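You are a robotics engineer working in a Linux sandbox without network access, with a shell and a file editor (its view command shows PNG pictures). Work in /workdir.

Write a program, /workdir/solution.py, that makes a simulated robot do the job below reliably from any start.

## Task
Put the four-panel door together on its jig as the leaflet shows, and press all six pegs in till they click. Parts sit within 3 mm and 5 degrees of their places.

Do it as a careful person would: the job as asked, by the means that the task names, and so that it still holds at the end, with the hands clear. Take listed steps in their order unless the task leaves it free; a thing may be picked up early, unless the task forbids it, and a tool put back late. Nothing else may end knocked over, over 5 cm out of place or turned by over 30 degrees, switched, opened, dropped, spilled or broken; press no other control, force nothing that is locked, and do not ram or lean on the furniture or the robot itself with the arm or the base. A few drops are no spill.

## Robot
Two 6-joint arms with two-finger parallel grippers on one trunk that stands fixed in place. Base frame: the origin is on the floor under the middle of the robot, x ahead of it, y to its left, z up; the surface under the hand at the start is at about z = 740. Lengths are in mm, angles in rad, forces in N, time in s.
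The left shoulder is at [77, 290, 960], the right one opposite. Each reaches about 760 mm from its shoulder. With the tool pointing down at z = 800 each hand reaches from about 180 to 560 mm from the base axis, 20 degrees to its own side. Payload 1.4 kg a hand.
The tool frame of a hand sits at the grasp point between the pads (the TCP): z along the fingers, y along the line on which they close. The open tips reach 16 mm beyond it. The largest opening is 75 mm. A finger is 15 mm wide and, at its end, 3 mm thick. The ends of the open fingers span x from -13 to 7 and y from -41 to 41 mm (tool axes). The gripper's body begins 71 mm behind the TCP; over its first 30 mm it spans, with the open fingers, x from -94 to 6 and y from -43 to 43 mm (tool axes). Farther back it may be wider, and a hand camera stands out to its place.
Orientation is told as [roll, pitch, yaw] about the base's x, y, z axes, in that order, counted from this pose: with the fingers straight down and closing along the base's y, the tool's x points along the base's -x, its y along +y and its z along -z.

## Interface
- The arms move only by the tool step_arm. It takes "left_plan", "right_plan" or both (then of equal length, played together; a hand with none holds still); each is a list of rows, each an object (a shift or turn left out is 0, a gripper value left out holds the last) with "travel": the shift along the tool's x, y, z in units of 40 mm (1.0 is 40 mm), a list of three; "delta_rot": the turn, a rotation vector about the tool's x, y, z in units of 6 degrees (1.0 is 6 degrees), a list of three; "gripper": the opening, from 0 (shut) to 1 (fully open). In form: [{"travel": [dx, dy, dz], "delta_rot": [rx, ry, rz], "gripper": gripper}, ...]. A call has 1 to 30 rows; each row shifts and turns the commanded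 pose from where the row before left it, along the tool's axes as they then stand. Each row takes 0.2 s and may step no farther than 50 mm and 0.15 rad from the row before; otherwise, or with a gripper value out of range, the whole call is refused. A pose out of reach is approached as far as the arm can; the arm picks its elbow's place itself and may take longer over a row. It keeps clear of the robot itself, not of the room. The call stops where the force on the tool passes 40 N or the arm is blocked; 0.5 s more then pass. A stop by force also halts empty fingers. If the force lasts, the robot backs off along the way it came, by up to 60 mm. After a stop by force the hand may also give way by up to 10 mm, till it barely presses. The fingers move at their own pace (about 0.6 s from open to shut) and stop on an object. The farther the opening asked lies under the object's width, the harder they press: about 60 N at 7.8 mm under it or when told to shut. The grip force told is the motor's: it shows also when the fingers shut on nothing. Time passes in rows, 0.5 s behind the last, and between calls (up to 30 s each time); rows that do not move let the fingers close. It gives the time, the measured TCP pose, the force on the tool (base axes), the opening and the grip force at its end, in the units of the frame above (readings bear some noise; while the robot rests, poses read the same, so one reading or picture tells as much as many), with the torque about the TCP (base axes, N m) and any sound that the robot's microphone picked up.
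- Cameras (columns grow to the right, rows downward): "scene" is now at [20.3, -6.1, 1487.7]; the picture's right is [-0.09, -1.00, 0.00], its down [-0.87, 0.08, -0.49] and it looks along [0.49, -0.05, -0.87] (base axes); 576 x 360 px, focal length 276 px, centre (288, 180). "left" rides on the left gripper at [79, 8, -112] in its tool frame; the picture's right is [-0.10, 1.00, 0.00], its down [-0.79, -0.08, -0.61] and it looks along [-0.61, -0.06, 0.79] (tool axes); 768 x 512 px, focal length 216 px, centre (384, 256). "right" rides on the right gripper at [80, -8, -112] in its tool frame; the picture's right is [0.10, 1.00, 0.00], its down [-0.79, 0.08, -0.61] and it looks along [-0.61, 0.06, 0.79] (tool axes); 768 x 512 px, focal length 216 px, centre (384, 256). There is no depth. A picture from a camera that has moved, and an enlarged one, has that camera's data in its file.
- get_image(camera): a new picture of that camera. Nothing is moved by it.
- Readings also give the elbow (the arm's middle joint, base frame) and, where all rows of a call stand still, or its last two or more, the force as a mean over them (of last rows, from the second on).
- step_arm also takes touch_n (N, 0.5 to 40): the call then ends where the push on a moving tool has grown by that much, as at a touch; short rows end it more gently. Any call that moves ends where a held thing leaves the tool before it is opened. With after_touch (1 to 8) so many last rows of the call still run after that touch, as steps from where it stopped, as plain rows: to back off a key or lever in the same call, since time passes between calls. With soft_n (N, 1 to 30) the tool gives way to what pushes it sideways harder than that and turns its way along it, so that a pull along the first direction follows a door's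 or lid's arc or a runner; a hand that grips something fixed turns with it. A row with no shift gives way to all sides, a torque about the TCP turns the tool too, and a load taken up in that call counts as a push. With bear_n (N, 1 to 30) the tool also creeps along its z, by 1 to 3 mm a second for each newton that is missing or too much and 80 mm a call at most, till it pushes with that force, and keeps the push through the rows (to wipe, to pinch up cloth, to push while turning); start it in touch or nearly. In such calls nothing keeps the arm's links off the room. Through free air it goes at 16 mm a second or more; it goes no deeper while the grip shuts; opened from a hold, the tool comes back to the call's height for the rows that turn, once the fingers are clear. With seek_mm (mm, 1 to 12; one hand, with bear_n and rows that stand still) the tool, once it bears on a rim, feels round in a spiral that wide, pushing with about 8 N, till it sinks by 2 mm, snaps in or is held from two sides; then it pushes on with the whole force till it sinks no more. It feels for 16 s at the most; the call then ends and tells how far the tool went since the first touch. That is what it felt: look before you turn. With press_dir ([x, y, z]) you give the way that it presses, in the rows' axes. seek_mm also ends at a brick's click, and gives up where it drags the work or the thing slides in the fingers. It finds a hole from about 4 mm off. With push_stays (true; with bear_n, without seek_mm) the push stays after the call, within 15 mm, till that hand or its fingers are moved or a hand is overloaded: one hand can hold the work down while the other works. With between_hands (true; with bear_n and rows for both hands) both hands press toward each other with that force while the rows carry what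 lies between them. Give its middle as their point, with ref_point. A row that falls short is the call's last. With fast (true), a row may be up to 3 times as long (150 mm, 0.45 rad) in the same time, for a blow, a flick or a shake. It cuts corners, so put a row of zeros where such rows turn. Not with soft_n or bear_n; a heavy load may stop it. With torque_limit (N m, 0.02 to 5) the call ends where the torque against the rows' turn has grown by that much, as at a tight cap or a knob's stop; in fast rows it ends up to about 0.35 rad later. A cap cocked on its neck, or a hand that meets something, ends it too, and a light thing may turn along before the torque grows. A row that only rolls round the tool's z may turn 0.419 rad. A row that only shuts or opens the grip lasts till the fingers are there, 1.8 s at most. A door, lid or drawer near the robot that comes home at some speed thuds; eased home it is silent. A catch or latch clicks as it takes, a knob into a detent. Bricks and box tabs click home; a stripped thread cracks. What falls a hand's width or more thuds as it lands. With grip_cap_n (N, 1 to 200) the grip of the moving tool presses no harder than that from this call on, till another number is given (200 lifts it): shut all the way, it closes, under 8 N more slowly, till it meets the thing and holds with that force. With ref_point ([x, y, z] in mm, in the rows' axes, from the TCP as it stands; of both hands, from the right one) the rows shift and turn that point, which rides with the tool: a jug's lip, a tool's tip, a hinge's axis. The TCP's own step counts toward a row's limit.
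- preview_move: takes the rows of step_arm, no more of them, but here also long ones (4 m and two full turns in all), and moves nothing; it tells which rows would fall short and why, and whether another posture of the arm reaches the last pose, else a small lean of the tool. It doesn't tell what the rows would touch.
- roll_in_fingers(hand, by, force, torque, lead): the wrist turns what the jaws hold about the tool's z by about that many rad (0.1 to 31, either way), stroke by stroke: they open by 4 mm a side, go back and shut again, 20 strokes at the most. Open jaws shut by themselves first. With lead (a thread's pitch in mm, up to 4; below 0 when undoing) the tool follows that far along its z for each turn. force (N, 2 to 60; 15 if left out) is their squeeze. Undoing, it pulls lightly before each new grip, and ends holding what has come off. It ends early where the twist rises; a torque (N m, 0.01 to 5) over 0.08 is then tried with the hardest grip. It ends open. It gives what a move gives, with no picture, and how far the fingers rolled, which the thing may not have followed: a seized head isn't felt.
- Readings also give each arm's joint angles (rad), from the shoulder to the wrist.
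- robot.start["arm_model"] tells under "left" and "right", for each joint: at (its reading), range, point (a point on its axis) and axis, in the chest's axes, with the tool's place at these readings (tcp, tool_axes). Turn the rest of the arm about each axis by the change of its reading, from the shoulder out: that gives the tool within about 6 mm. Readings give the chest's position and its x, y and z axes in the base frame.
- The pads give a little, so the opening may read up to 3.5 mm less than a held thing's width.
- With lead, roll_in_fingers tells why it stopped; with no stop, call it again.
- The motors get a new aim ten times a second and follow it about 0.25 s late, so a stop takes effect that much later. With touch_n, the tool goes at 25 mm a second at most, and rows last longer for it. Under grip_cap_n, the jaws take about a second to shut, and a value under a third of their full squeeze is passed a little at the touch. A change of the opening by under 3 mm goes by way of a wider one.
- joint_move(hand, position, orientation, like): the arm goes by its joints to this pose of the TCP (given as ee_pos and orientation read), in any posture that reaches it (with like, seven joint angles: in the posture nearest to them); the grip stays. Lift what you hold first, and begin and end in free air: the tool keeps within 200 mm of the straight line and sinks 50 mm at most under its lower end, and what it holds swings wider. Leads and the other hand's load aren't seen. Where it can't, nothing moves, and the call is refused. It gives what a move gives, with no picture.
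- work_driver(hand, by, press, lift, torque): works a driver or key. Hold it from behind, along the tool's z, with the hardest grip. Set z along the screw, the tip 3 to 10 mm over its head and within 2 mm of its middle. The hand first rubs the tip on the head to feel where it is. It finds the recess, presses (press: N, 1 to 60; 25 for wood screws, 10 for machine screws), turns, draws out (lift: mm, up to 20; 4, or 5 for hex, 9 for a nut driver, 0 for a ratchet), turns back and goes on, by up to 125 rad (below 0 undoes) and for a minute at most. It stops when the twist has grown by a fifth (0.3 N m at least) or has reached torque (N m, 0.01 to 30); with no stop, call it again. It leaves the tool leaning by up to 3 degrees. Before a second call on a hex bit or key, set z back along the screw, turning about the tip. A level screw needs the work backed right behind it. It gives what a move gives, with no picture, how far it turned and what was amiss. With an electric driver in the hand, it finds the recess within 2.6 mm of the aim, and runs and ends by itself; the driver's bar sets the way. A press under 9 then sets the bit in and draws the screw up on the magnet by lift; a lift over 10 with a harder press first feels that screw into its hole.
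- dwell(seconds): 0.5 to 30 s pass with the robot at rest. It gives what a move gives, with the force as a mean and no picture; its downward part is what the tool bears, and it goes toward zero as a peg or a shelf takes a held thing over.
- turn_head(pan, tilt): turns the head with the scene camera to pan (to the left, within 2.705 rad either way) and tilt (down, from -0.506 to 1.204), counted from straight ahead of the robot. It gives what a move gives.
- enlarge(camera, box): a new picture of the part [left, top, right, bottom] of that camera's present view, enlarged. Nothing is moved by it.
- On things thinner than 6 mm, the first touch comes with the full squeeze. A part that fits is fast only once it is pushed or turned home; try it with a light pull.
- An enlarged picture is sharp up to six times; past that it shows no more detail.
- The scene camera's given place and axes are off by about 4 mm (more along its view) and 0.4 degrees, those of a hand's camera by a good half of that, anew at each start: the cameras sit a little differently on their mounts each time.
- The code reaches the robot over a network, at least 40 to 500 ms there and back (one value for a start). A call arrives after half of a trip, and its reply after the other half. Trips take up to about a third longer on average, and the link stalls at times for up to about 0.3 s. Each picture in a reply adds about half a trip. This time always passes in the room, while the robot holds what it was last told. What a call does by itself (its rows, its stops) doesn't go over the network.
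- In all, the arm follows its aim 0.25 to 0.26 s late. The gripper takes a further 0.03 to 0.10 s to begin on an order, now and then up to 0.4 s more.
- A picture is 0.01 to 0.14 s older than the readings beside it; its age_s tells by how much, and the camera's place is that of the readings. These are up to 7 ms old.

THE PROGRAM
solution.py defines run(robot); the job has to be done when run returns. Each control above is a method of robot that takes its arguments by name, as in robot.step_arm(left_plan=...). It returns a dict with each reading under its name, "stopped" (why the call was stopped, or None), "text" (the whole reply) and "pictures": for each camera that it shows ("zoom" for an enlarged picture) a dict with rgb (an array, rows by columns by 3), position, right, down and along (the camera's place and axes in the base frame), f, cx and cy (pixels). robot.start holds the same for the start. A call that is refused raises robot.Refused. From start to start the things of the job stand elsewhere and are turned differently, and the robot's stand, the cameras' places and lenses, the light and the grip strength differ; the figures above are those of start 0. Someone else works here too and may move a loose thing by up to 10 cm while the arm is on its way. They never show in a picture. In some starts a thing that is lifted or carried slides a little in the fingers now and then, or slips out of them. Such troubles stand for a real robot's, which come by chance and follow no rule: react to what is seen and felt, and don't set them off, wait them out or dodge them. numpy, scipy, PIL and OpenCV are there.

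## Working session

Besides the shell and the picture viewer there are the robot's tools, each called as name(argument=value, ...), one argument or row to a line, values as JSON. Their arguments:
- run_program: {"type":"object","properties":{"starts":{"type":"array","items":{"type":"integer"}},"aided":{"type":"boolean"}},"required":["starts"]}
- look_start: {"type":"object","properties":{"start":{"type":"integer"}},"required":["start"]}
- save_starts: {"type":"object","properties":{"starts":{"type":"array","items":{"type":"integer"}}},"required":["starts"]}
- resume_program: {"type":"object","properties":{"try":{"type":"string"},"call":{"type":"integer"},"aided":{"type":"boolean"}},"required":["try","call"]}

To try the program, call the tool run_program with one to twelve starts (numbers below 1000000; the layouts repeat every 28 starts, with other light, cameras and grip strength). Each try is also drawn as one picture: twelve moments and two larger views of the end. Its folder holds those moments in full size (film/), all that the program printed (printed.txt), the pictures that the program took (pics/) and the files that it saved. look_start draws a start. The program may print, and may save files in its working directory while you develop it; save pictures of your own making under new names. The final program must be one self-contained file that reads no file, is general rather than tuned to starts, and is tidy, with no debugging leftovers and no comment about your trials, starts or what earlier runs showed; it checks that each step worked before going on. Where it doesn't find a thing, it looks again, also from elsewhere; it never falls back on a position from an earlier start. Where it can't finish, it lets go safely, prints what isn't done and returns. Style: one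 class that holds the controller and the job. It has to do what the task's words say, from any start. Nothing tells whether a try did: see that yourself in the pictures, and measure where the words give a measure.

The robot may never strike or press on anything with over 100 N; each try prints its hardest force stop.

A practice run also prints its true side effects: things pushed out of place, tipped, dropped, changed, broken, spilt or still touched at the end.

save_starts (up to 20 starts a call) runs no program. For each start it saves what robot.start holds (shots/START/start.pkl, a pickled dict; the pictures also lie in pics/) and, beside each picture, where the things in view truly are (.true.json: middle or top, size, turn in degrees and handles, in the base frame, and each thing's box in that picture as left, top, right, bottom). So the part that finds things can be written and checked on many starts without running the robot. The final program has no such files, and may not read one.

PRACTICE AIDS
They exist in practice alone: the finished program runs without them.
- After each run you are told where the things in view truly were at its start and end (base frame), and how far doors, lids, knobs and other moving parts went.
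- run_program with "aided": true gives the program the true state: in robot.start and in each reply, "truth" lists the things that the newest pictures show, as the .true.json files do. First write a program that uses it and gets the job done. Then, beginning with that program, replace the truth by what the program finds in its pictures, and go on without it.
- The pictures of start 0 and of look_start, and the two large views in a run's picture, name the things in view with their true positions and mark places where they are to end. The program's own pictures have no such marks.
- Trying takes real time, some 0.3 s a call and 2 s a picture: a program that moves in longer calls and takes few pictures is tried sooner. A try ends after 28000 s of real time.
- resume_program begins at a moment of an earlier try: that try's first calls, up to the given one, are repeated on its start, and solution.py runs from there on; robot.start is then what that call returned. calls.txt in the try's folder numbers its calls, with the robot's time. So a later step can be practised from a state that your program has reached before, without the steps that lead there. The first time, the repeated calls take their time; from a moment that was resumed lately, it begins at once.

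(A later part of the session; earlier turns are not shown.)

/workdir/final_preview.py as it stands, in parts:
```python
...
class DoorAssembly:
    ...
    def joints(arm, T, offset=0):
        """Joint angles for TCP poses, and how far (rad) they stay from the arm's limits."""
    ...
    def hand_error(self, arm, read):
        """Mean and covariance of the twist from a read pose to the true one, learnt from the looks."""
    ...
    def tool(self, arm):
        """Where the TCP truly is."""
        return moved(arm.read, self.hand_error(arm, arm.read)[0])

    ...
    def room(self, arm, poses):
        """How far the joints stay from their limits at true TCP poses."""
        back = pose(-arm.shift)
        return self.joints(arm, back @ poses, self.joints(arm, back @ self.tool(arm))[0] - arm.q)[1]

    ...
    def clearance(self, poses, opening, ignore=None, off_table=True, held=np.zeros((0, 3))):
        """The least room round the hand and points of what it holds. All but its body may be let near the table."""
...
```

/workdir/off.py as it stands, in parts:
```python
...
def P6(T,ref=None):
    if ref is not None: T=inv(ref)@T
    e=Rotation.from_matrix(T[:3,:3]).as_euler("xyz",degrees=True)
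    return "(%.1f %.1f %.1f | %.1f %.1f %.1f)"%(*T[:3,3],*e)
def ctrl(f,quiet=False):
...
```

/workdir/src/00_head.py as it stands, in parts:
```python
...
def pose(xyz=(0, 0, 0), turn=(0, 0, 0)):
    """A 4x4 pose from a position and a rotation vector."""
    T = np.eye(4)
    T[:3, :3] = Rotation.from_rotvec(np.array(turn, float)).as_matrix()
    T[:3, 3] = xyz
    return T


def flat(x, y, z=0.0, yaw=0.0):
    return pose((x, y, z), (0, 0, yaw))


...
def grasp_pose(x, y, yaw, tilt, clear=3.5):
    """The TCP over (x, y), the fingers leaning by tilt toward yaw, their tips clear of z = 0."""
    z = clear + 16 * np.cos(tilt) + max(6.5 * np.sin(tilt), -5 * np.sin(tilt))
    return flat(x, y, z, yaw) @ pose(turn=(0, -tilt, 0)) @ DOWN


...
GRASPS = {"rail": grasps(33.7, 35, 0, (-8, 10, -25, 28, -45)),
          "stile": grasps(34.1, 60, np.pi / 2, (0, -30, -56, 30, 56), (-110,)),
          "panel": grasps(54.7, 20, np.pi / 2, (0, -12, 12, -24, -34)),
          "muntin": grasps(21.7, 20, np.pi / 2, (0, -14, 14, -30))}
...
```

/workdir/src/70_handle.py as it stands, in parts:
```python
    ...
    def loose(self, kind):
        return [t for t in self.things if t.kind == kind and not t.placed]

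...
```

run_program(
  starts=[1074,2000,2001,2002,2003,2004,2005,2006,2007,2008,2009,2010],
)

```text
start 1074: the program ran to its end; ended at 1195 s after 802 calls; force stops 0; side effects: none; picture: runs/050_start1074/film.png
truly, at the start (base frame, mm): end rail middle [563.0, 532.0, 749.0], turned 14.0 degrees; lock rail middle [441.0, 553.0, 749.0], turned -19.0 degrees; end rail middle [483.0, 382.0, 749.0], turned -105.0 degrees; short muntin middle [362.0, -404.0, 749.0], turned -166.0 degrees; raised panel middle [311.0, -303.0, 749.0], turned -103.0 degrees; raised panel middle [609.0, -272.0, 749.0], turned -19.0 degrees; short muntin middle [602.0, -190.0, 749.0], turned -172.0 degrees; raised panel middle [322.0, -71.0, 749.0], turned -108.0 degrees; raised panel middle [476.0, -263.0, 749.0], turned -27.0 degrees; loose door stile middle [455.0, 255.0, 749.0], turned -175.0 degrees; walnut peg middle [406.0, -144.0, 761.0], turned -90.0 degrees; walnut peg middle [442.0, -144.0, 761.0], turned -90.0 degrees; walnut peg middle [478.0, -144.0, 761.0], turned -90.0 degrees; walnut peg middle [514.0, -144.0, 761.0], turned -90.0 degrees; walnut peg middle [550.0, -144.0, 761.0], turned -90.0 degrees; walnut peg middle [586.0, -144.0, 761.0], turned -90.0 degrees
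truly, at the end (base frame, mm): end rail middle [500.0, -63.0, 758.0], turned 90.0 degrees; lock rail middle [500.0, 50.0, 758.0], turned -90.0 degrees; end rail middle [500.0, 162.0, 758.0], turned -90.0 degrees; short muntin middle [501.0, -7.0, 758.0], turned -90.0 degrees; raised panel middle [533.0, 105.0, 758.0], turned -90.0 degrees; raised panel middle [469.0, -7.0, 758.0], turned 90.0 degrees; short muntin middle [500.0, 105.0, 758.0], turned -90.0 degrees; raised panel middle [468.0, 105.0, 758.0], turned -90.0 degrees; raised panel middle [534.0, -6.0, 758.0], turned 90.0 degrees; loose door stile middle [428.0, 50.0, 758.0], turned -90.0 degrees; walnut peg middle [565.0, 162.0, 769.0], turned 79.0 degrees; walnut peg middle [435.0, -62.0, 769.0], turned -79.0 degrees; walnut peg middle [435.0, 50.0, 769.0], turned -67.0 degrees; walnut peg middle [434.0, 162.0, 769.0], turned -58.0 degrees; walnut peg middle [565.0, -62.0, 769.0], turned -141.0 degrees; walnut peg middle [565.0, 50.0, 769.0], turned -72.0 degrees
Setback: the rail slipped out of the left hand
Setback: the peg slipped out of the left hand
Setback: the peg slipped out of the right hand
The door is together and pegged.

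start 2000: the program ran to its end; ended at 764 s after 505 calls; force stops 0; side effects: none; picture: runs/050_start2000/film.png
truly, at the start (base frame, mm): end rail middle [492.0, 270.0, 749.0], turned -92.0 degrees; lock rail middle [502.0, 482.0, 749.0], turned 94.0 degrees; end rail middle [491.0, 355.0, 749.0], turned -90.0 degrees; short muntin middle [243.0, -201.0, 749.0], turned 41.0 degrees; raised panel middle [438.0, -296.0, 749.0], turned -59.0 degrees; raised panel middle [595.0, -308.0, 749.0], turned -145.0 degrees; short muntin middle [321.0, -362.0, 749.0], turned -145.0 degrees; raised panel middle [445.0, -398.0, 749.0], turned 5.0 degrees; raised panel middle [589.0, -473.0, 749.0], turned -27.0 degrees; loose door stile middle [496.0, 210.0, 749.0], turned 180.0 degrees; walnut peg middle [406.0, -194.0, 761.0], turned -90.0 degrees; walnut peg middle [442.0, -194.0, 761.0], turned -90.0 degrees; walnut peg middle [478.0, -194.0, 761.0], turned -90.0 degrees; walnut peg middle [514.0, -194.0, 761.0], turned -90.0 degrees; door jig middle [497.0, 0.0, 756.0], turned -90.0 degrees
truly, at the end (base frame, mm): end rail middle [500.0, -113.0, 758.0], turned 90.0 degrees; lock rail middle [500.0, -1.0, 758.0], turned 91.0 degrees; end rail middle [500.0, 111.0, 758.0], turned -89.0 degrees; short muntin middle [501.0, 55.0, 758.0], turned 90.0 degrees; raised panel middle [534.0, 56.0, 758.0], turned 90.0 degrees; raised panel middle [468.0, 55.0, 758.0], turned -89.0 degrees; short muntin middle [501.0, -57.0, 758.0], turned -90.0 degrees; raised panel middle [534.0, -56.0, 758.0], turned 90.0 degrees; raised panel middle [468.0, -57.0, 758.0], turned 90.0 degrees; loose door stile middle [428.0, -2.0, 758.0], turned -90.0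 degrees; walnut peg middle [435.0, -114.0, 769.0], turned -80.0 degrees; walnut peg middle [435.0, -2.0, 769.0], turned -67.0 degrees; walnut peg middle [435.0, 110.0, 769.0], turned -57.0 degrees; walnut peg middle [565.0, -112.0, 769.0], turned -83.0 degrees; walnut peg middle [565.0, 0.0, 769.0], turned -72.0 degrees; walnut peg middle [565.0, 112.0, 769.0], turned -77.0 degrees
The door is together and pegged.

start 2001: the program ran to its end; ended at 2139 s after 1301 calls; force stops 0; side effects: pd stile is still touched; picture: runs/050_start2001/film.png
truly, at the start (base frame, mm): end rail middle [504.0, 212.0, 749.0], turned 90.0 degrees; lock rail middle [416.0, 345.0, 749.0], turned 161.0 degrees; end rail middle [580.0, 278.0, 749.0], turned -100.0 degrees; short muntin middle [322.0, -140.0, 749.0], turned 26.0 degrees; raised panel middle [584.0, -365.0, 749.0], turned 85.0 degrees; raised panel middle [721.0, -553.0, 749.0], turned 14.0 degrees; short muntin middle [299.0, -250.0, 749.0], turned -144.0 degrees; raised panel middle [461.0, -506.0, 749.0], turned 59.0 degrees; raised panel middle [575.0, -472.0, 749.0], turned 17.0 degrees; loose door stile middle [535.0, 146.0, 749.0], turned 174.0 degrees; walnut peg middle [456.0, -244.0, 761.0], turned -90.0 degrees; walnut peg middle [492.0, -244.0, 761.0], turned -90.0 degrees; walnut peg middle [528.0, -244.0, 761.0], turned -90.0 degrees; walnut peg middle [564.0, -244.0, 761.0], turned -90.0 degrees; door jig middle [547.0, -50.0, 756.0], turned -90.0 degrees
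truly, at the end (base frame, mm): end rail middle [550.0, -162.0, 758.0], turned 90.0 degrees; lock rail middle [550.0, -49.0, 758.0], turned 89.0 degrees; end rail middle [549.0, 66.0, 758.0], turned -94.0 degrees; short muntin middle [551.0, -106.0, 758.0], turned 90.0 degrees; raised panel middle [519.0, -106.0, 758.0], turned 90.0 degrees; raised panel middle [684.0, -526.0, 749.0], turned 6.0 degrees; short muntin middle [551.0, 8.0, 758.0], turned -90.0 degrees; raised panel middle [584.0, -106.0, 758.0], turned -90.0 degrees; raised panel middle [584.0, 7.0, 758.0], turned 90.0 degrees; loose door stile middle [561.0, -447.0, 826.0], turned 168.0 degrees; walnut peg middle [456.0, -244.0, 761.0], turned -90.0 degrees; walnut peg middle [492.0, -244.0, 761.0], turned -90.0 degrees; walnut peg middle [528.0, -244.0, 761.0], turned -90.0 degrees; walnut peg middle [564.0, -244.0, 761.0], turned -90.0 degrees; walnut peg middle [600.0, -244.0, 761.0], turned -90.0 degrees; walnut peg middle [636.0, -244.0, 761.0], turned -90.0 degrees
END 1301

start 2002: the program ran to its end; ended at 1336 s after 702 calls; force stops 0; side effects: none; picture: runs/050_start2002/film.png
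truly, at the start (base frame, mm): end rail middle [559.0, 260.0, 749.0], turned -97.0 degrees; lock rail middle [457.0, 414.0, 749.0], turned -38.0 degrees; end rail middle [619.0, 353.0, 749.0], turned -97.0 degrees; short muntin middle [327.0, -14.0, 749.0], turned 166.0 degrees; raised panel middle [361.0, -210.0, 749.0], turned 159.0 degrees; raised panel middle [734.0, -41.0, 749.0], turned -80.0 degrees; short muntin middle [537.0, -289.0, 749.0], turned -75.0 degrees; raised panel middle [593.0, -407.0, 749.0], turned 61.0 degrees; raised panel middle [449.0, -444.0, 749.0], turned -137.0 degrees; loose door stile middle [555.0, 192.0, 749.0], turned 177.0 degrees; walnut peg middle [456.0, -194.0, 761.0], turned -90.0 degrees; walnut peg middle [492.0, -194.0, 761.0], turned -90.0 degrees; walnut peg middle [528.0, -194.0, 761.0], turned -90.0 degrees; walnut peg middle [564.0, -194.0, 761.0], turned -90.0 degrees; door jig middle [547.0, 0.0, 756.0], turned -90.0 degrees
truly, at the end (base frame, mm): end rail middle [550.0, 111.0, 758.0], turned -89.0 degrees; lock rail middle [550.0, -1.0, 758.0], turned -89.0 degrees; end rail middle [549.0, -113.0, 758.0], turned 91.0 degrees; short muntin middle [551.0, 55.0, 758.0], turned 91.0 degrees; raised panel middle [583.0, -56.0, 758.0], turned -90.0 degrees; raised panel middle [518.0, 55.0, 758.0], turned -89.0 degrees; short muntin middle [551.0, -57.0, 758.0], turned 90.0 degrees; raised panel middle [518.0, -57.0, 758.0], turned 91.0 degrees; raised panel middle [583.0, 56.0, 758.0], turned -89.0 degrees; loose door stile middle [477.0, -2.0, 758.0], turned -90.0 degrees; walnut peg middle [615.0, 112.0, 769.0], turned -59.0 degrees; walnut peg middle [484.0, -114.0, 769.0], turned -80.0 degrees; walnut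 peg middle [484.0, -2.0, 769.0], turned -67.0 degrees; walnut peg middle [484.0, 110.0, 769.0], turned -57.0 degrees; walnut peg middle [615.0, -112.0, 769.0], turned -85.0 degrees; walnut peg middle [615.0, 0.0, 769.0], turned -73.0 degrees
The door is together and pegged.

start 2003: the program ran to its end; ended at 972 s after 553 calls; force stops 0; side effects: none; picture: runs/050_start2003/film.png
truly, at the start (base frame, mm): end rail middle [447.0, 287.0, 749.0], turned -86.0 degrees; lock rail middle [581.0, 463.0, 749.0], turned -60.0 degrees; end rail middle [301.0, 370.0, 749.0], turned 108.0 degrees; short muntin middle [651.0, -297.0, 749.0], turned 87.0 degrees; raised panel middle [530.0, -349.0, 749.0], turned 161.0 degrees; raised panel middle [408.0, -510.0, 749.0], turned 11.0 degrees; short muntin middle [503.0, -272.0, 749.0], turned -1.0 degrees; raised panel middle [304.0, -337.0, 749.0], turned -157.0 degrees; raised panel middle [567.0, -467.0, 749.0], turned -53.0 degrees; loose door stile middle [550.0, 200.0, 749.0], turned 176.0 degrees; walnut peg middle [406.0, -194.0, 761.0], turned -90.0 degrees; walnut peg middle [442.0, -194.0, 761.0], turned -90.0 degrees; walnut peg middle [478.0, -194.0, 761.0], turned -90.0 degrees; walnut peg middle [514.0, -194.0, 761.0], turned -90.0 degrees; walnut peg middle [550.0, -194.0, 761.0], turned -90.0 degrees; walnut peg middle [586.0, -194.0, 761.0], turned -90.0 degrees
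truly, at the end (base frame, mm): end rail middle [500.0, 112.0, 758.0], turned -90.0 degrees; lock rail middle [500.0, 0.0, 758.0], turned -90.0 degrees; end rail middle [500.0, -112.0, 758.0], turned 90.0 degrees; short muntin middle [501.0, 55.0, 758.0], turned 90.0 degrees; raised panel middle [534.0, 56.0, 758.0], turned -90.0 degrees; raised panel middle [534.0, -56.0, 758.0], turned 90.0 degrees; short muntin middle [501.0, -57.0, 758.0], turned 90.0 degrees; raised panel middle [468.0, 55.0, 758.0], turned -90.0 degrees; raised panel middle [468.0, -57.0, 758.0], turned 90.0 degrees; loose door stile middle [427.0, 0.0, 758.0], turned -90.0 degrees; walnut peg middle [565.0, 112.0, 769.0], turned -56.0 degrees; walnut peg middle [434.0, -112.0, 769.0], turned -79.0 degrees; walnut peg middle [434.0, 0.0, 769.0], turned -66.0 degrees; walnut peg middle [434.0, 112.0, 769.0], turned -56.0 degrees; walnut peg middle [565.0, -112.0, 769.0], turned -83.0 degrees; walnut peg middle [565.0, 0.0, 769.0], turned -72.0 degrees
Setback: the rail isn't where it was
The door is together and pegged.

start 2004: the program ran to its end; ended at 920 s after 572 calls; force stops 0; side effects: none; picture: runs/050_start2004/film.png
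truly, at the start (base frame, mm): end rail middle [521.0, 273.0, 749.0], turned -90.0 degrees; lock rail middle [420.0, 438.0, 749.0], turned 100.0 degrees; end rail middle [482.0, 327.0, 749.0], turned -89.0 degrees; short muntin middle [257.0, -123.0, 749.0], turned -161.0 degrees; raised panel middle [257.0, -315.0, 749.0], turned -85.0 degrees; raised panel middle [597.0, -366.0, 749.0], turned -131.0 degrees; short muntin middle [678.0, -104.0, 749.0], turned 15.0 degrees; raised panel middle [419.0, -380.0, 749.0], turned -80.0 degrees; raised panel middle [566.0, -505.0, 749.0], turned 17.0 degrees; loose door stile middle [523.0, 202.0, 749.0], turned 176.0 degrees; walnut peg middle [406.0, -194.0, 761.0], turned -90.0 degrees; walnut peg middle [442.0, -194.0, 761.0], turned -90.0 degrees; walnut peg middle [478.0, -194.0, 761.0], turned -90.0 degrees; walnut peg middle [514.0, -194.0, 761.0], turned -90.0 degrees; walnut peg middle [550.0, -194.0, 761.0], turned -90.0 degrees; walnut peg middle [586.0, -194.0, 761.0], turned -90.0 degrees
truly, at the end (base frame, mm): end rail middle [500.0, -113.0, 758.0], turned 90.0 degrees; lock rail middle [500.0, -1.0, 758.0], turned 90.0 degrees; end rail middle [500.0, 111.0, 758.0], turned -90.0 degrees; short muntin middle [501.0, -57.0, 758.0], turned -90.0 degrees; raised panel middle [468.0, -58.0, 758.0], turned 90.0 degrees; raised panel middle [468.0, 55.0, 758.0], turned -89.0 degrees; short muntin middle [501.0, 55.0, 758.0], turned 90.0 degrees; raised panel middle [533.0, -56.0, 758.0], turned 90.0 degrees; raised panel middle [534.0, 56.0, 758.0], turned 90.0 degrees; loose door stile middle [428.0, -1.0, 758.0], turned -90.0 degrees; walnut peg middle [565.0, 112.0, 769.0], turned -58.0 degrees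; walnut peg middle [435.0, -113.0, 769.0], turned -79.0 degrees; walnut peg middle [435.0, -1.0, 769.0], turned -66.0 degrees; walnut peg middle [435.0, 111.0, 769.0], turned -56.0 degrees; walnut peg middle [565.0, -112.0, 769.0], turned -82.0 degrees; walnut peg middle [565.0, 0.0, 769.0], turned -93.0 degrees
The door is together and pegged.

start 2005: the program ran to its end; ended at 1048 s after 573 calls; force stops 0; side effects: none; picture: runs/050_start2005/film.png
truly, at the start (base frame, mm): end rail middle [390.0, 257.0, 749.0], turned 96.0 degrees; lock rail middle [596.0, 366.0, 749.0], turned -10.0 degrees; end rail middle [361.0, 359.0, 749.0], turned 65.0 degrees; short muntin middle [287.0, -74.0, 749.0], turned -171.0 degrees; raised panel middle [321.0, -281.0, 749.0], turned -7.0 degrees; raised panel middle [598.0, -400.0, 749.0], turned 4.0 degrees; short muntin middle [727.0, -73.0, 749.0], turned 102.0 degrees; raised panel middle [481.0, -432.0, 749.0], turned 107.0 degrees; raised panel middle [539.0, -273.0, 749.0], turned 3.0 degrees; loose door stile middle [511.0, 199.0, 749.0], turned 180.0 degrees; walnut peg middle [406.0, -194.0, 761.0], turned -90.0 degrees; walnut peg middle [442.0, -194.0, 761.0], turned -90.0 degrees; walnut peg middle [478.0, -194.0, 761.0], turned -90.0 degrees; walnut peg middle [514.0, -194.0, 761.0], turned -90.0 degrees; walnut peg middle [550.0, -194.0, 761.0], turned -90.0 degrees; walnut peg middle [586.0, -194.0, 761.0], turned -90.0 degrees
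truly, at the end (base frame, mm): end rail middle [500.0, -112.0, 758.0], turned 90.0 degrees; lock rail middle [500.0, 0.0, 758.0], turned -90.0 degrees; end rail middle [500.0, 112.0, 758.0], turned -90.0 degrees; short muntin middle [501.0, 55.0, 758.0], turned 90.0 degrees; raised panel middle [469.0, -57.0, 758.0], turned 90.0 degrees; raised panel middle [468.0, 55.0, 758.0], turned 90.0 degrees; short muntin middle [501.0, -57.0, 758.0], turned 90.0 degrees; raised panel middle [534.0, -56.0, 758.0], turned -90.0 degrees; raised panel middle [534.0, 56.0, 758.0], turned 90.0 degrees; loose door stile middle [428.0, 0.0, 758.0], turned -90.0 degrees; walnut peg middle [434.0, -112.0, 769.0], turned -81.0 degrees; walnut peg middle [435.0, 0.0, 769.0], turned -67.0 degrees; walnut peg middle [435.0, 112.0, 769.0], turned -57.0 degrees; walnut peg middle [565.0, -112.0, 769.0], turned -83.0 degrees; walnut peg middle [565.0, 0.0, 769.0], turned -72.0 degrees; walnut peg middle [565.0, 112.0, 769.0], turned -74.0 degrees
The door is together and pegged.

start 2006: the program ran to its end; ended at 1146 s after 548 calls; force stops 0; side effects: none; picture: runs/050_start2006/film.png
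truly, at the start (base frame, mm): end rail middle [398.0, 215.0, 749.0], turned 10.0 degrees; lock rail middle [547.0, 347.0, 749.0], turned -145.0 degrees; end rail middle [565.0, 195.0, 749.0], turned -84.0 degrees; short muntin middle [317.0, -213.0, 749.0], turned 114.0 degrees; raised panel middle [351.0, -425.0, 749.0], turned 89.0 degrees; raised panel middle [502.0, -470.0, 749.0], turned 3.0 degrees; short muntin middle [697.0, -249.0, 749.0], turned 2.0 degrees; raised panel middle [364.0, -578.0, 749.0], turned 56.0 degrees; raised panel middle [591.0, -622.0, 749.0], turned 118.0 degrees; loose door stile middle [520.0, 92.0, 749.0], turned -177.0 degrees; walnut peg middle [406.0, -294.0, 761.0], turned -90.0 degrees; walnut peg middle [442.0, -294.0, 761.0], turned -90.0 degrees; walnut peg middle [478.0, -294.0, 761.0], turned -90.0 degrees; walnut peg middle [514.0, -294.0, 761.0], turned -90.0 degrees; walnut peg middle [550.0, -294.0, 761.0], turned -90.0 degrees; walnut peg middle [586.0, -294.0, 761.0], turned -90.0 degrees
truly, at the end (base frame, mm): end rail middle [500.0, -213.0, 758.0], turned 90.0 degrees; lock rail middle [500.0, -101.0, 758.0], turned -90.0 degrees; end rail middle [500.0, 11.0, 758.0], turned -90.0 degrees; short muntin middle [501.0, -45.0, 758.0], turned 90.0 degrees; raised panel middle [469.0, -45.0, 758.0], turned -90.0 degrees; raised panel middle [534.0, -45.0, 758.0], turned 90.0 degrees; short muntin middle [501.0, -157.0, 758.0], turned 90.0 degrees; raised panel middle [534.0, -157.0, 758.0], turned -90.0 degrees; raised panel middle [469.0, -157.0, 758.0], turned -90.0 degrees; loose door stile middle [428.0, -101.0, 758.0], turned -90.0 degrees; walnut peg middle [435.0, -213.0, 769.0], turned -78.0 degrees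; walnut peg middle [435.0, -101.0, 769.0], turned -63.0 degrees; walnut peg middle [435.0, 11.0, 769.0], turned -51.0 degrees; walnut peg middle [565.0, -212.0, 769.0], turned -81.0 degrees; walnut peg middle [565.0, -100.0, 769.0], turned -69.0 degrees; walnut peg middle [565.0, 12.0, 769.0], turned -60.0 degrees
truly, parts that move: right pull-out support slides from 0 (shut) to 260 (open) mm: 0 at the start, 0 to 0 on the way, 0 at the end
The door is together and pegged.

start 2007: the program ran to its end; ended at 1240 s after 739 calls; force stops 0; side effects: none; picture: runs/050_start2007/film.png
truly, at the start (base frame, mm): end rail middle [519.0, 377.0, 749.0], turned -92.0 degrees; lock rail middle [575.0, 608.0, 749.0], turned 37.0 degrees; end rail middle [507.0, 446.0, 749.0], turned -90.0 degrees; short muntin middle [543.0, -350.0, 749.0], turned 153.0 degrees; raised panel middle [491.0, -239.0, 749.0], turned 56.0 degrees; raised panel middle [279.0, 100.0, 749.0], turned 69.0 degrees; short muntin middle [718.0, 133.0, 749.0], turned -9.0 degrees; raised panel middle [263.0, -113.0, 749.0], turned 56.0 degrees; raised panel middle [319.0, -335.0, 749.0], turned -88.0 degrees; loose door stile middle [488.0, 297.0, 749.0], turned -175.0 degrees; walnut peg middle [406.0, -94.0, 761.0], turned -90.0 degrees; walnut peg middle [442.0, -94.0, 761.0], turned -90.0 degrees; walnut peg middle [478.0, -94.0, 761.0], turned -90.0 degrees; walnut peg middle [514.0, -94.0, 761.0], turned -90.0 degrees; walnut peg middle [550.0, -94.0, 761.0], turned -90.0 degrees; door jig middle [497.0, 100.0, 756.0], turned -90.0 degrees
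truly, at the end (base frame, mm): end rail middle [500.0, 211.0, 758.0], turned -90.0 degrees; lock rail middle [500.0, 99.0, 758.0], turned 90.0 degrees; end rail middle [500.0, -13.0, 758.0], turned 90.0 degrees; short muntin middle [501.0, 44.0, 758.0], turned -90.0 degrees; raised panel middle [534.0, 156.0, 758.0], turned 90.0 degrees; raised panel middle [468.0, 156.0, 758.0], turned 90.0 degrees; short muntin middle [501.0, 156.0, 758.0], turned -90.0 degrees; raised panel middle [468.0, 44.0, 758.0], turned 90.0 degrees; raised panel middle [534.0, 44.0, 758.0], turned 90.0 degrees; loose door stile middle [428.0, 99.0, 758.0], turned -90.0 degrees; walnut peg middle [565.0, 212.0, 769.0], turned -51.0 degrees; walnut peg middle [565.0, 100.0, 769.0], turned -65.0 degrees; walnut peg middle [435.0, -13.0, 769.0], turned -78.0 degrees; walnut peg middle [435.0, 99.0, 769.0], turned -65.0 degrees; walnut peg middle [435.0, 211.0, 769.0], turned -57.0 degrees; walnut peg middle [565.0, -12.0, 769.0], turned -81.0 degrees
Setback: the panel slipped out of the right hand
The door is together and pegged.

start 2008: the program ran to its end; ended at 948 s after 604 calls; force stops 0; side effects: none; picture: runs/050_start2008/film.png
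truly, at the start (base frame, mm): end rail middle [498.0, 310.0, 749.0], turned -93.0 degrees; lock rail middle [286.0, 440.0, 749.0], turned -35.0 degrees; end rail middle [579.0, 470.0, 749.0], turned -166.0 degrees; short muntin middle [273.0, -115.0, 749.0], turned -17.0 degrees; raised panel middle [293.0, 53.0, 749.0], turned 77.0 degrees; raised panel middle [570.0, -295.0, 749.0], turned -61.0 degrees; short muntin middle [295.0, -294.0, 749.0], turned 136.0 degrees; raised panel middle [419.0, -429.0, 749.0], turned 107.0 degrees; raised panel middle [450.0, -306.0, 749.0], turned 65.0 degrees; loose door stile middle [523.0, 253.0, 749.0], turned -180.0 degrees; walnut peg middle [406.0, -144.0, 761.0], turned -90.0 degrees; walnut peg middle [442.0, -144.0, 761.0], turned -90.0 degrees; walnut peg middle [478.0, -144.0, 761.0], turned -90.0 degrees; walnut peg middle [514.0, -144.0, 761.0], turned -90.0 degrees; walnut peg middle [550.0, -144.0, 761.0], turned -90.0 degrees; walnut peg middle [586.0, -144.0, 761.0], turned -90.0 degrees
truly, at the end (base frame, mm): end rail middle [500.0, 161.0, 758.0], turned -89.0 degrees; lock rail middle [500.0, 49.0, 758.0], turned -89.0 degrees; end rail middle [500.0, -63.0, 758.0], turned 91.0 degrees; short muntin middle [500.0, 105.0, 758.0], turned -90.0 degrees; raised panel middle [533.0, 106.0, 758.0], turned 90.0 degrees; raised panel middle [466.0, 105.0, 758.0], turned 90.0 degrees; short muntin middle [501.0, -7.0, 758.0], turned -90.0 degrees; raised panel middle [534.0, -6.0, 758.0], turned -90.0 degrees; raised panel middle [469.0, -7.0, 758.0], turned 90.0 degrees; loose door stile middle [428.0, 48.0, 758.0], turned -90.0 degrees; walnut peg middle [565.0, 162.0, 769.0], turned -56.0 degrees;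 walnut peg middle [434.0, -64.0, 769.0], turned -79.0 degrees; walnut peg middle [435.0, 48.0, 769.0], turned -67.0 degrees; walnut peg middle [435.0, 160.0, 769.0], turned -58.0 degrees; walnut peg middle [565.0, -62.0, 769.0], turned -83.0 degrees; walnut peg middle [565.0, 50.0, 769.0], turned -72.0 degrees
Setback: the rail slipped out of the left hand
Setback: the muntin slipped out of the right hand
Setback: the panel slipped out of the right hand
The door is together and pegged.

start 2009: the program ran to its end; ended at 866 s after 512 calls; force stops 0; side effects: none; picture: runs/050_start2009/film.png
truly, at the start (base frame, mm): end rail middle [550.0, 162.0, 749.0], turned -95.0 degrees; lock rail middle [555.0, 317.0, 749.0], turned -61.0 degrees; end rail middle [505.0, 231.0, 749.0], turned -89.0 degrees; short muntin middle [270.0, -293.0, 749.0], turned 91.0 degrees; raised panel middle [469.0, -387.0, 749.0], turned -159.0 degrees; raised panel middle [434.0, -651.0, 749.0], turned 145.0 degrees; short muntin middle [593.0, -382.0, 749.0], turned 88.0 degrees; raised panel middle [424.0, -540.0, 749.0], turned 15.0 degrees; raised panel middle [599.0, -517.0, 749.0], turned 172.0 degrees; loose door stile middle [511.0, 99.0, 749.0], turned 180.0 degrees; walnut peg middle [406.0, -294.0, 761.0], turned -90.0 degrees; walnut peg middle [442.0, -294.0, 761.0], turned -90.0 degrees; walnut peg middle [478.0, -294.0, 761.0], turned -90.0 degrees; walnut peg middle [514.0, -294.0, 761.0], turned -90.0 degrees; walnut peg middle [550.0, -294.0, 761.0], turned -90.0 degrees; walnut peg middle [586.0, -294.0, 761.0], turned -90.0 degrees
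truly, at the end (base frame, mm): end rail middle [500.0, -212.0, 758.0], turned 90.0 degrees; lock rail middle [500.0, -100.0, 758.0], turned -90.0 degrees; end rail middle [500.0, 12.0, 758.0], turned -90.0 degrees; short muntin middle [501.0, -156.0, 758.0], turned -91.0 degrees; raised panel middle [467.0, -44.0, 758.0], turned -90.0 degrees; raised panel middle [533.0, -44.0, 758.0], turned -90.0 degrees; short muntin middle [500.0, -44.0, 758.0], turned -90.0 degrees; raised panel middle [533.0, -156.0, 758.0], turned 89.0 degrees; raised panel middle [468.0, -156.0, 758.0], turned -90.0 degrees; loose door stile middle [428.0, -101.0, 758.0], turned -90.0 degrees; walnut peg middle [435.0, -213.0, 769.0], turned -78.0 degrees; walnut peg middle [435.0, -101.0, 769.0], turned -63.0 degrees; walnut peg middle [435.0, 11.0, 769.0], turned -52.0 degrees
The door is together and pegged.

start 2010: the program ran to its end; ended at 948 s after 494 calls; force stops 0; side effects: none; picture: runs/050_start2010/film.png
truly, at the start (base frame, mm): end rail middle [535.0, 273.0, 749.0], turned 88.0 degrees; lock rail middle [502.0, 481.0, 749.0], turned 62.0 degrees; end rail middle [444.0, 364.0, 749.0], turned -86.0 degrees; short muntin middle [295.0, -58.0, 749.0], turned -30.0 degrees; raised panel middle [326.0, -279.0, 749.0], turned 10.0 degrees; raised panel middle [581.0, -527.0, 749.0], turned 102.0 degrees; short muntin middle [591.0, -282.0, 749.0], turned -67.0 degrees; raised panel middle [444.0, -329.0, 749.0], turned 156.0 degrees; raised panel middle [569.0, -401.0, 749.0], turned -2.0 degrees; loose door stile middle [476.0, 204.0, 749.0], turned -174.0 degrees; walnut peg middle [406.0, -194.0, 761.0], turned -90.0 degrees; walnut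 peg middle [442.0, -194.0, 761.0], turned -90.0 degrees; walnut peg middle [478.0, -194.0, 761.0], turned -90.0 degrees; walnut peg middle [514.0, -194.0, 761.0], turned -90.0 degrees; walnut peg middle [550.0, -194.0, 761.0], turned -90.0 degrees; door jig middle [497.0, 0.0, 756.0], turned -90.0 degrees
truly, at the end (base frame, mm): end rail middle [500.0, -112.0, 758.0], turned 90.0 degrees; lock rail middle [500.0, 0.0, 758.0], turned 90.0 degrees; end rail middle [500.0, 112.0, 758.0], turned -90.0 degrees; short muntin middle [501.0, -56.0, 758.0], turned -90.0 degrees; raised panel middle [468.0, -56.0, 758.0], turned 90.0 degrees; raised panel middle [469.0, 55.0, 758.0], turned -90.0 degrees; short muntin middle [501.0, 56.0, 758.0], turned 90.0 degrees; raised panel middle [534.0, 56.0, 758.0], turned -90.0 degrees; raised panel middle [533.0, -56.0, 758.0], turned 90.0 degrees; loose door stile middle [428.0, 0.0, 758.0], turned -90.0 degrees; walnut peg middle [565.0, 112.0, 769.0], turned -56.0 degrees; walnut peg middle [435.0, -112.0, 769.0], turned -79.0 degrees; walnut peg middle [435.0, 0.0, 769.0], turned -66.0 degrees; walnut peg middle [436.0, 112.0, 769.0], turned -56.0 degrees; walnut peg middle [565.0, -112.0, 769.0], turned -82.0 degrees; walnut peg middle [565.0, 0.0, 769.0], turned -71.0 degrees
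Setback: the panel isn't where it was
The door is together and pegged.
```

```bash
cd /workdir; grep -E "chart|stroked|stroke |=====|route|SETBACK" runs/050_start2001/log.txt | cut -c1-150 | sed -n 18,130p
```

```text
[230] chart right False 1.4
[230] stroke 1.4 [ 575.5 -433.8  529.  -374.9] -26 3 1.01
[247] stroked [ 579.4 -346. ] 148 [7.9 0.3] 8
[247] route ('panel', -88.7, -56) 2.9158647509180318 right [ 579.4 -346. ] [ 0.   0.  20.7] [-0.  -0.5 -0.9] False
[274] ===== panel
[274] chart right False inf
[274] stroke 3.0 [ 735.2 -498.1  744.3 -521.3] -14 0 1.0
[274] chart right True 3.5
[274] route None 6.480370188648527 right [530.1 143.1] [  -0.  -110.    19.3] [ 0.   0.7 -0.7] False
[294] stroked [ 710.4 -556.8] 104 [0. 0.] 0
[294] stroke 3.0 [ 735.2 -498.1  744.3 -521.3] -14 1 1.06
[310] stroked [ 706.7 -555.4] 85 [-3.6 10.3] -5
[310] stroke 2.7 [ 794.4 -528.8  724.4 -555.6] -33 0 1.0
[326] stroked [ 681.  -566.2] 82 [27.6 11. ] -15
[326] stroke 1.7 [ 790.3 -550.7  720.2 -577.5] -33 2 1.91
[342] stroked [ 682.  -568.3] 82 [36.9 -0.5] 4
[342] stroke 1.8 [ 791.2 -552.8  721.1 -579.6] -33 2 2.19
[358] stroked [ 681.9 -569.3] 82 [35.8  0.5] 4
[364] chart right False inf
[364] stroke 4.0 [ 692.7 -623.8  691.4 -598.9] 3 1 1.06
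[364] chart right True 6.5
[364] route None 5.882214795934033 right [342.6   1.1] [  -0.  -110.    19.3] [ 0.   0.7 -0.7] False
[383] stroked [ 681.9 -569.3] 82 [0. 0.] 0
[383] stroke 4.0 [ 692.7 -623.8  691.4 -598.9] 3 1 1.06
[399] stroked [ 678.3 -552. ] 93 [-2.2  2.3] 5
[399] stroke 3.8 [ 651.3 -606.2  664.8 -585.1] 3 0 1.0
[415] stroked [ 681.  -538.9] 78 [0.7 3.2] -8
[415] stroke 3.8 [ 700.2 -596.6  713.7 -575.5] 3 1 1.06
[431] stroked [ 681.5 -528.5] 94 [-1.   3.1] 3
[431] stroke 3.8 [ 711.7 -474.4  720.1 -497.9] -16 0 1.0
[447] stroked [ 682.5 -534.4] 83 [1.2 2. ] 2
[447] stroke 3.8 [ 732.2 -593.5  730.9 -568.5] 3 1 1.29
[463] stroked [ 681.6 -525.2] 99 [1.5 2.2] 4
[463] stroke 3.8 [ 706.5 -471.8  706.8 -496.8] -35 0 1.0
[479] stroked [ 678.8 -535.1] 93 [-1.3  3. ] 4
[479] stroke 3.9 [ 702.7 -586.9  716.2 -565.9] 3 2 1.38
[495] stroked [ 679.6 -520.4] 99 [-0.4  4.2] 2
[495] stroke 3.7 [ 696.4 -464.3  711.9 -483.8] 3 2 1.12
[511] stroked [ 680.5 -526.4] 91 [-1.2  2.8] 1
[511] stroke 3.8 [ 690.3 -474.   698.7 -497.5] -16 0 1.0
[527] stroked [ 679.4 -536. ] 82 [-2.3  3.7] 0
[527] stroke 3.8 [ 689.6 -488.3  669.4 -503.1] -54 0 1.0
[543] stroked [ 678.6 -539.7] 86 [0.9 2.4] -3
[543] stroke 3.9 [ 705.1 -594.6  689.4 -575.1] 3 3 1.61
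[559] stroked [ 676.4 -529.1] 96 [-0.9  1.9] 5
[559] stroke 3.9 [ 685.3 -476.1  693.7 -499.6] -16 0 1.0
[575] stroked [ 675.7 -542.4] 86 [-1.9  0.4] -1
[575] stroke 3.9 [ 698.  -596.7  711.5 -575.7] 3 2 1.45
[591] stroked [ 674.5 -527.7] 101 [-2.5  5.9] 6
[591] stroke 3.9 [ 701.5 -470.1  709.9 -493.7] -16 0 1.0
[607] stroked [ 674.7 -536.6] 89 [ 0.6 -0. ] 1
[607] stroke 4.0 [ 697.7 -589.9  711.2 -568.8] 3 3 1.34
[623] stroked [ 673.8 -527.3] 103 [-2.  -0.2] 7
[623] stroke 3.8 [ 699.8 -468.7  708.2 -492.3] -16 0 1.0
[636] stroke 22.1 [ 716.4 -479.4  715.6 -504.4] -2 7 1.88
[636] chart right False 22.1
[636] stroke 3.4 [ 698.7 -474.   708.2 -497.1] -13 0 1.0
[636] chart right True 5.9
[636] route None 5.882214795934033 right [340.7   0.9] [  -0.  -110.    19.3] [ 0.   0.7 -0.7] False
[655] stroked [ 675.5 -534.7] 93 [ 0.9 -1.8] -12
[655] stroke 3.6 [ 667.3 -484.7  654.  -505.8] -32 0 1.0
[671] stroked [ 677.1 -534.2] 92 [2.  8.2] -10
[671] stroke 3.6 [ 668.9 -484.   655.6 -505.2] -32 0 1.0
[687] stroked [ 676.2 -536.9] 96 [-0.4  5. ] -6
[693] stroke 26.4 [ 658.2 -496.9  668.4 -519.7] -40 7 1.85
[693] chart right False 26.4
[693] stroke 3.5 [ 704.  -481.5  713.3 -504.7] -14 0 1.0
[693] chart right True 8.0
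[693] route None 5.882214795934033 right [340.9   1.4] [  -0.  -110.    19.3] [ 0.   0.7 -0.7] False
[711] stroked [ 676.2 -536.9] 96 [0. 0.] 0
[711] stroke 3.5 [ 704.  -481.5  713.3 -504.7] -14 0 1.0
[727] stroked [ 676.9 -545.8] 83 [ 0.6 -0.9] 0
[727] stroke 3.4 [ 699.6 -601.4  712.2 -579.8] 5 2 1.23
[743] stroked [ 677.4 -536.7] 97 [-0.7  1.6] 2
[743] stroke 3.5 [ 720.5 -479.   714.6 -503.3] -14 0 1.15
[759] stroked [ 676.9 -544.5] 85 [ 0.7 -0.5] 1
[759] stroke 3.4 [ 700.3 -599.3  712.9 -577.8] 5 1 1.11
[775] stroked [ 677.7 -532.6] 96 [-0.4  4. ] 0
[775] stroke 3.4 [ 720.6 -475.6  714.8 -499.9] -14 0 1.4
[791] stroked [ 677.8 -539.7] 86 [1.5 0.5] 2
[791] stroke 3.3 [ 707.8 -594.5  691.2 -575.8] 5 1 1.19
[807] stroked [ 675.1 -529.9] 96 [-1.4  2. ] 4
[807] stroke 3.4 [ 682.3 -476.8  691.7 -500. ] -14 0 1.0
[823] stroked [ 675.3 -540. ] 85 [-1.6  3.3] -2
[823] stroke 3.2 [ 698.7 -594.9  711.3 -573.3] 5 1 1.08
[839] stroked [ 675.6 -529.5] 95 [-0.9  2.6] -1
[839] stroke 3.4 [ 682.9 -476.5  692.2 -499.7] -14 0 1.0
[855] stroked [ 675.8 -540.7] 84 [-1.6  2.2] -2
[855] stroke 3.3 [ 698.8 -596.   711.4 -574.4] 5 2 1.14
[871] stroked [ 675.7 -528.9] 98 [-1.3  4.2] 3
[871] stroke 3.4 [ 682.5 -475.5  691.8 -498.7] -14 0 1.0
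[887] stroked [ 675.5 -539.7] 88 [-2.   2.7] -2
[887] stroke 3.2 [ 699.7 -593.5  712.3 -571.9] 5 2 1.12
[903] stroked [ 675.  -528.7] 100 [-1.6  2.4] 3
[903] stroke 3.4 [ 681.4 -475.   690.8 -498.2] -14 0 1.0
[919] stroked [ 675.2 -538.3] 89 [-1.6  4.1] -2
[919] stroke 3.6 [ 700.  -591.3  712.6 -569.7] 5 2 1.37
[935] stroked [ 675.8 -526.5] 103 [-0.3  2.7] 5
[935] stroke 3.2 [ 700.5 -468.   709.9 -491.2] -14 0 1.0
[951] stroked [ 676.8 -535.1] 91 [1.2 0.2] 1
[951] stroke 3.5 [ 669.1 -484.6  655.7 -505.7] -32 0 1.0
[965] chart right False inf
[965] stroke 3.6 [ 707.  -484.4  716.3 -507.5] -14 0 1.0
[965] chart right True 8.1
[965] route None 5.882214795934033 right [343.6   2. ] [  -0.  -110.    19.3] [ 0.   0.7 -0.7] False
[981] stroked [ 675.9 -540. ] 99 [-1.9 -1.8] 6
[981] stroke 3.8 [ 682.7 -486.6  692.1 -509.8] -14 2 1.12
[997] stroked [ 676.2 -552.6] 87 [-1.5  1. ] -2
[997] stroke 3.4 [ 676.9 -605.4  689.5 -583.9] 5 2 1.12
[1013] stroked [ 677.1 -536.2] 96 [-1.1  4.1] 1
[1013] stroke 3.6 [ 705.2 -481.1  714.6 -504.3] -14 0 1.0
[1029] stroked [ 678.1 -543.1] 84 [0.9 1. ] 1
[1029] stroke 3.5 [ 710.9 -599.6  708.6 -574.7] 5 1 1.2
```

View /workdir/runs/050_start2001/film.png

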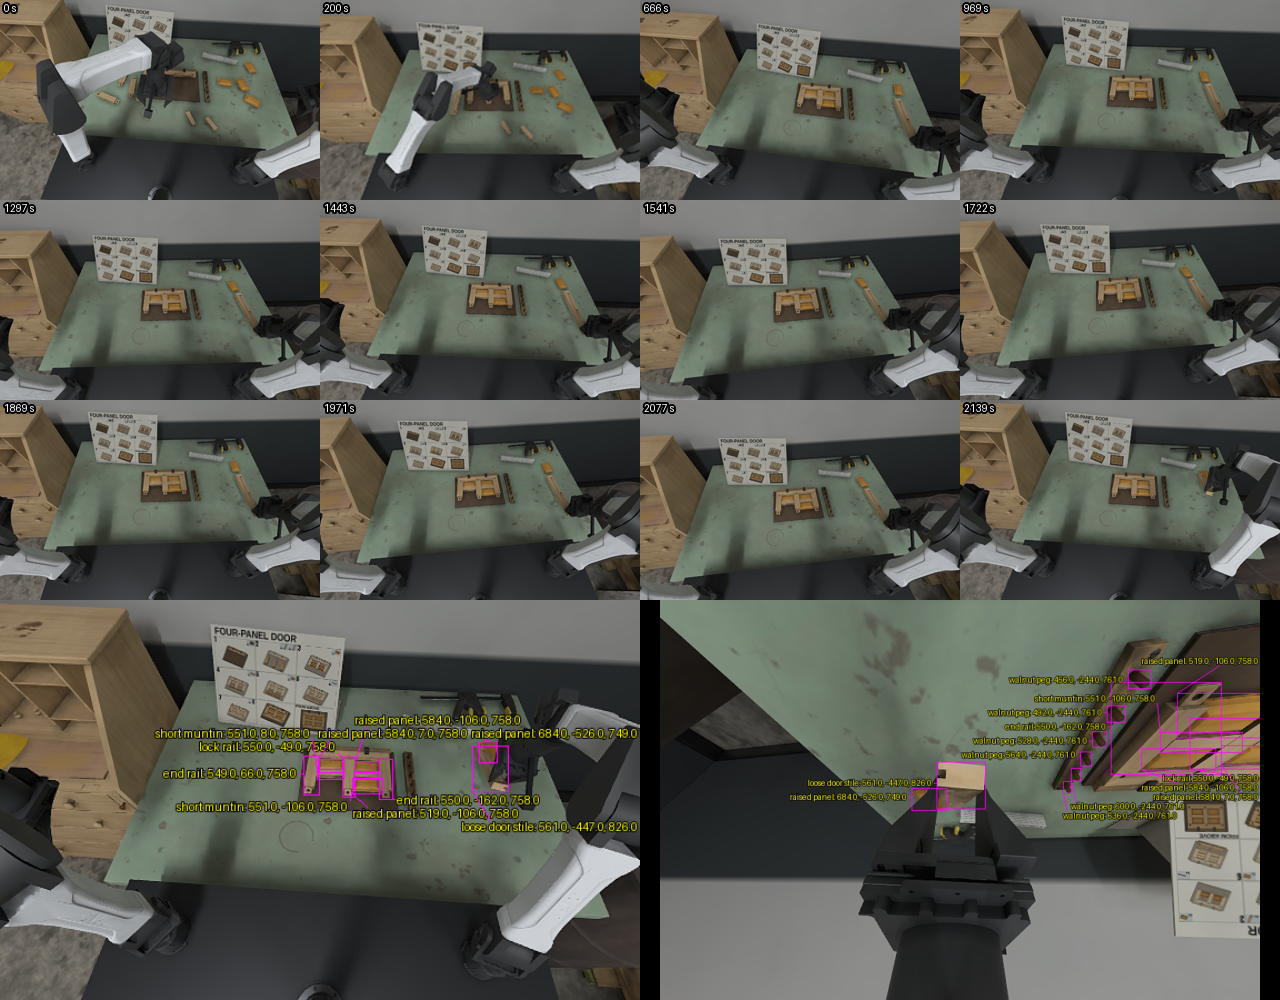

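```bash
cd /workdir && grep -E "lowered|pushed \[|SLID|stroked|stroke " runs/050_start2001/log.txt | cut -c1-150 | sed -n 8,36p; cat t22.py; ls runs/050_start2001/*.pkl
```

```text
[294] stroke 3.0 [ 735.2 -498.1  744.3 -521.3] -14 1 1.06
[299] lowered [ 1.4 -0.  -0.3  0.4 -0.4  0. ]
[300] pushed [ 0.8  2.6 -0.9  0.5 -0.3  0.8]
[310] stroked [ 706.7 -555.4] 85 [-3.6 10.3] -5
[310] stroke 2.7 [ 794.4 -528.8  724.4 -555.6] -33 0 1.0
[315] lowered [ 0.3 -0.2  0.   0.2  0.1 -0.1]
[316] pushed [ 8.7 -0.1  8.8  0.  -1.9  0.4]
[326] stroked [ 681.  -566.2] 82 [27.6 11. ] -15
[326] stroke 1.7 [ 790.3 -550.7  720.2 -577.5] -33 2 1.91
[331] lowered [-1.2 -0.5  0.1 -0.1  0.2  0.1]
[332] pushed [ 6.5  0.3  9.  -0.  -1.8  0.1]
[342] stroked [ 682.  -568.3] 82 [36.9 -0.5] 4
[342] stroke 1.8 [ 791.2 -552.8  721.1 -579.6] -33 2 2.19
[347] lowered [-0.3 -0.4 -0.4 -0.3  0.  -0.2]
[348] pushed [ 6.4  1.5  6.9 -0.1 -1.7  0.1]
[358] stroked [ 681.9 -569.3] 82 [35.8  0.5] 4
[364] stroke 4.0 [ 692.7 -623.8  691.4 -598.9] 3 1 1.06
[383] stroked [ 681.9 -569.3] 82 [0. 0.] 0
[383] stroke 4.0 [ 692.7 -623.8  691.4 -598.9] 3 1 1.06
[388] lowered [-2.2 -1.5 -0.3  0.1  0.1 -0.4]
[389] pushed [-1.8 -1.3  2.  -0.2  0.  -0.4]
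[399] stroked [ 678.3 -552. ] 93 [-2.2  2.3] 5
[399] stroke 3.8 [ 651.3 -606.2  664.8 -585.1] 3 0 1.0
[404] lowered [-1.8 -0.5 -1.5 -0.1 -0.1 -0.2]
[405] pushed [-0.6  0.3  2.1 -0.4 -0.1 -0.2]
[415] stroked [ 681.  -538.9] 78 [0.7 3.2] -8
[415] stroke 3.8 [ 700.2 -596.6  713.7 -575.5] 3 1 1.06
[420] lowered [-1.9  0.5  0.5  0.2  0.2  0.1]
[421] pushed [-0.2 -0.4  3.3 -0.3 -0.3 -0.1]
import sys; sys.path.insert(0,'.')
from tools import *
import types,time,glob,json
src=open('src/00_head.py').read()+"\n\n"+"".join(open(f).read() for f in sorted(glob.glob('src/[1-8]*.py')))
exec(src)
np.set_printoptions(precision=1,suppress=True,linewidth=200)
def controller(s,dx=0):
    f=[f for f in sorted(glob.glob('runs/0[34][1-8]_start*/cp_01.pkl')) if int(f.split('start')[1].split('/')[0])%28==s%28]
    if not f: return None
    n,start,st=pickle.load(open(f[0],'rb'))
    c=DoorAssembly(SimpleNamespace(start=start,Refused=KeyError)); c.trace=lambda *a:None
    for k in('things','jig','clutter'): setattr(c,k,st[k])
    c.rack=c.things[1]
    tr=[t for t in json.load(open(f'shots/{s%28}/pics/000_scene.true.json'))['things'] if 'peg' in t['name']]
    pg=min(tr,key=lambda t:t['centre'][0])['centre']; e=c.jig.pose[:2,3]-(pg[0]+151,pg[1]+194)
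    for a,d in zip(c.arms.values(),dx): a.shift=np.array([e[0]+d,e[1],0])
    c.tool=lambda a:moved(a.read,a.shift)
    return c
if __name__=='__main__':
  rng=np.random.default_rng(0); dx=eval(sys.argv[1])
  for s in map(int,sys.argv[2:]):
    c=controller(s,dx)
    if c is None: print(s,'no cp'); continue
    for kind in('rail','panel','panel','muntin','panel','stile'):
      for _ in range({'rail':3,'panel':1,'muntin':2,'stile':1}[kind]+(kind=='panel' and not c.loose('muntin'))):
            p=min(c.loose(kind),key=lambda t:(c.grasp_costs(t,[t.pose]).min(),t.pose[0,3]))
            for again in range(5):
              if not np.isfinite(c.grasp_costs(p,[p.pose]).min()):
                tr=[]; c.trace=lambda *a:tr.append(a[1:]); t0=time.time()
                try: ch=c.best_chart(p)
                except Setback as e: print(s,kind,'BEYOND REACH',p.pose[:2,3],flush=True); break
                t1=time.time()-t0; charts=[t for t in tr if len(t)==3]
                path=[(*p.pose[:2,3].round().tolist(),round(np.degrees(yaw_of(p.pose))))]
                pu=c.pusher(kind,GRASPS['stile'].poses[-1] if ch.rake else None)
                for k in range(16):
                        st=c.best_stroke(ch,pu,p)
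                        if k and ch.relieved.take(c.cells(ch,*p.pose[:2,3],0j,yaw_of(p.pose))): path.append('RELIEF'); break
                        if st.cost>ch.cost+(4 if k else 20): path.append('RISE'); break
                        T=st.goal; d=twist(p.pose,T); m=np.linalg.norm(d[:2])+30*abs(d[5])
                        p.pose=moved(T,np.r_[rng.normal(size=2)*m*.08,0,0,0,rng.normal()*m*.003]); path.append((*p.pose[:2,3].round().tolist(),round(np.degrees(yaw_of(p.pose)))))
                        if c.grasp_costs(p,[p.pose]).min()<4.5+k/2: break
                else: path.append('LIMIT')
                print(s,kind,'%.0fs'%t1,charts,len(path)-1,path[0],path[-2:] if isinstance(path[-1],str) else path[-1],flush=True)
            c.things=[t for t in c.things if t is not p]
runs/050_start2001/cp_01.pkl
runs/050_start2001/cp_02.pkl
runs/050_start2001/cp_03.pkl
runs/050_start2001/cp_04.pkl
runs/050_start2001/cp_05.pkl
runs/050_start2001/cp_06.pkl
runs/050_start2001/cp_07.pkl
runs/050_start2001/cp_08.pkl
runs/050_start2001/cp_09.pkl
runs/050_start2001/follow.pkl
```

```bash
cd /workdir && cat > t63.py <<'E'
from off import *
c=ctrl('runs/050_start2001/cp_09.pkl')
a=c.arms['right']; print(a.base,a.shift,c.hand_error(a,a.read)[0]*(1,1,1,57,57,57), (c.joints(a,pose(-a.shift)@c.tool(a))[0]-a.q)*57)
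p=c.loose('panel')[0]; print(P6(p.pose))
for x in range(620,700,10):
    row=[]
    for yaw in range(30,120,10):
        T=flat(x,-535,740,np.radians(yaw))
        row.append('%5.2f'%c.room(a,T@GRASPS['panel'].poses).max())
    print(x,*row)
for tilt in (.8,.9,1,1.1,1.2):
    for d in (-34,-40,-46):
        G=grasp_pose(0,-d,-np.pi/2,tilt)
        xs=[x for x in range(600,760,2) if c.room(a,flat(x,-535,740,np.radians(70))@G)>.05]
        p.pose=flat(675,-535,740,np.radians(70))
        print(tilt,d,max(xs,default=0),c.clearance((p.pose@G)[None],70,p))
E
python3 t63.py
```

```text
[  59.9 -299.9  959.9] [-15.4   1.7   0.4] [-5.5 -0.3  0.3  1.3 -1.6  1. ] [-0.9 -0.1  0.2 -1.8 -0.6 -1.9]
(710.4 -556.8 740.0 | 0.0 0.0 103.7)
620  0.33  0.45  0.54  0.59  0.60  0.57  0.50  0.40  0.25
630  0.26  0.39  0.47  0.52  0.54  0.51  0.44  0.34  0.20
640  0.19  0.32  0.41  0.46  0.47  0.45  0.38  0.28  0.14
650  0.13  0.26  0.35  0.40  0.41  0.39  0.32  0.22  0.09
660  0.06  0.19  0.28  0.33  0.35  0.33  0.27  0.17  0.03
670 -0.00  0.13  0.22  0.27  0.29  0.27  0.21  0.11 -0.02
680 -0.07  0.06  0.15  0.21  0.23  0.20  0.15  0.05 -0.08
690 -0.13 -0.00  0.09  0.14  0.16  0.14  0.09 -0.01 -0.14
0.8 -34 708 [5.6]
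0.8 -40 714 [5.6]
0.8 -46 720 [5.6]
0.9 -34 726 [-5.9]
0.9 -40 734 [-5.9]
0.9 -46 740 [-5.9]
1 -34 744 [-22.3]
1 -40 750 [-22.3]
1 -46 758 [-22.3]
1.1 -34 758 [-39.1]
1.1 -40 758 [-39.1]
1.1 -46 758 [-39.1]
1.2 -34 758 [-55.6]
1.2 -40 758 [-55.6]
1.2 -46 758 [-55.6]
```

```bash
cd /workdir && ls runs/050_start2001/m04*.jpg | head -3; python3 - <<'E'
import cv2,glob
f=sorted(glob.glob('/workdir/runs/050_start2001/m04*.jpg'))[0]
im=cv2.imread(f); print(im.shape); cv2.imwrite('/workdir/o.png',cv2.resize(im,None,fx=1.6,fy=1.6))
E
```

```text
runs/050_start2001/m0415.jpg
runs/050_start2001/m0431.jpg
runs/050_start2001/m0447.jpg
(320, 656, 3)
```

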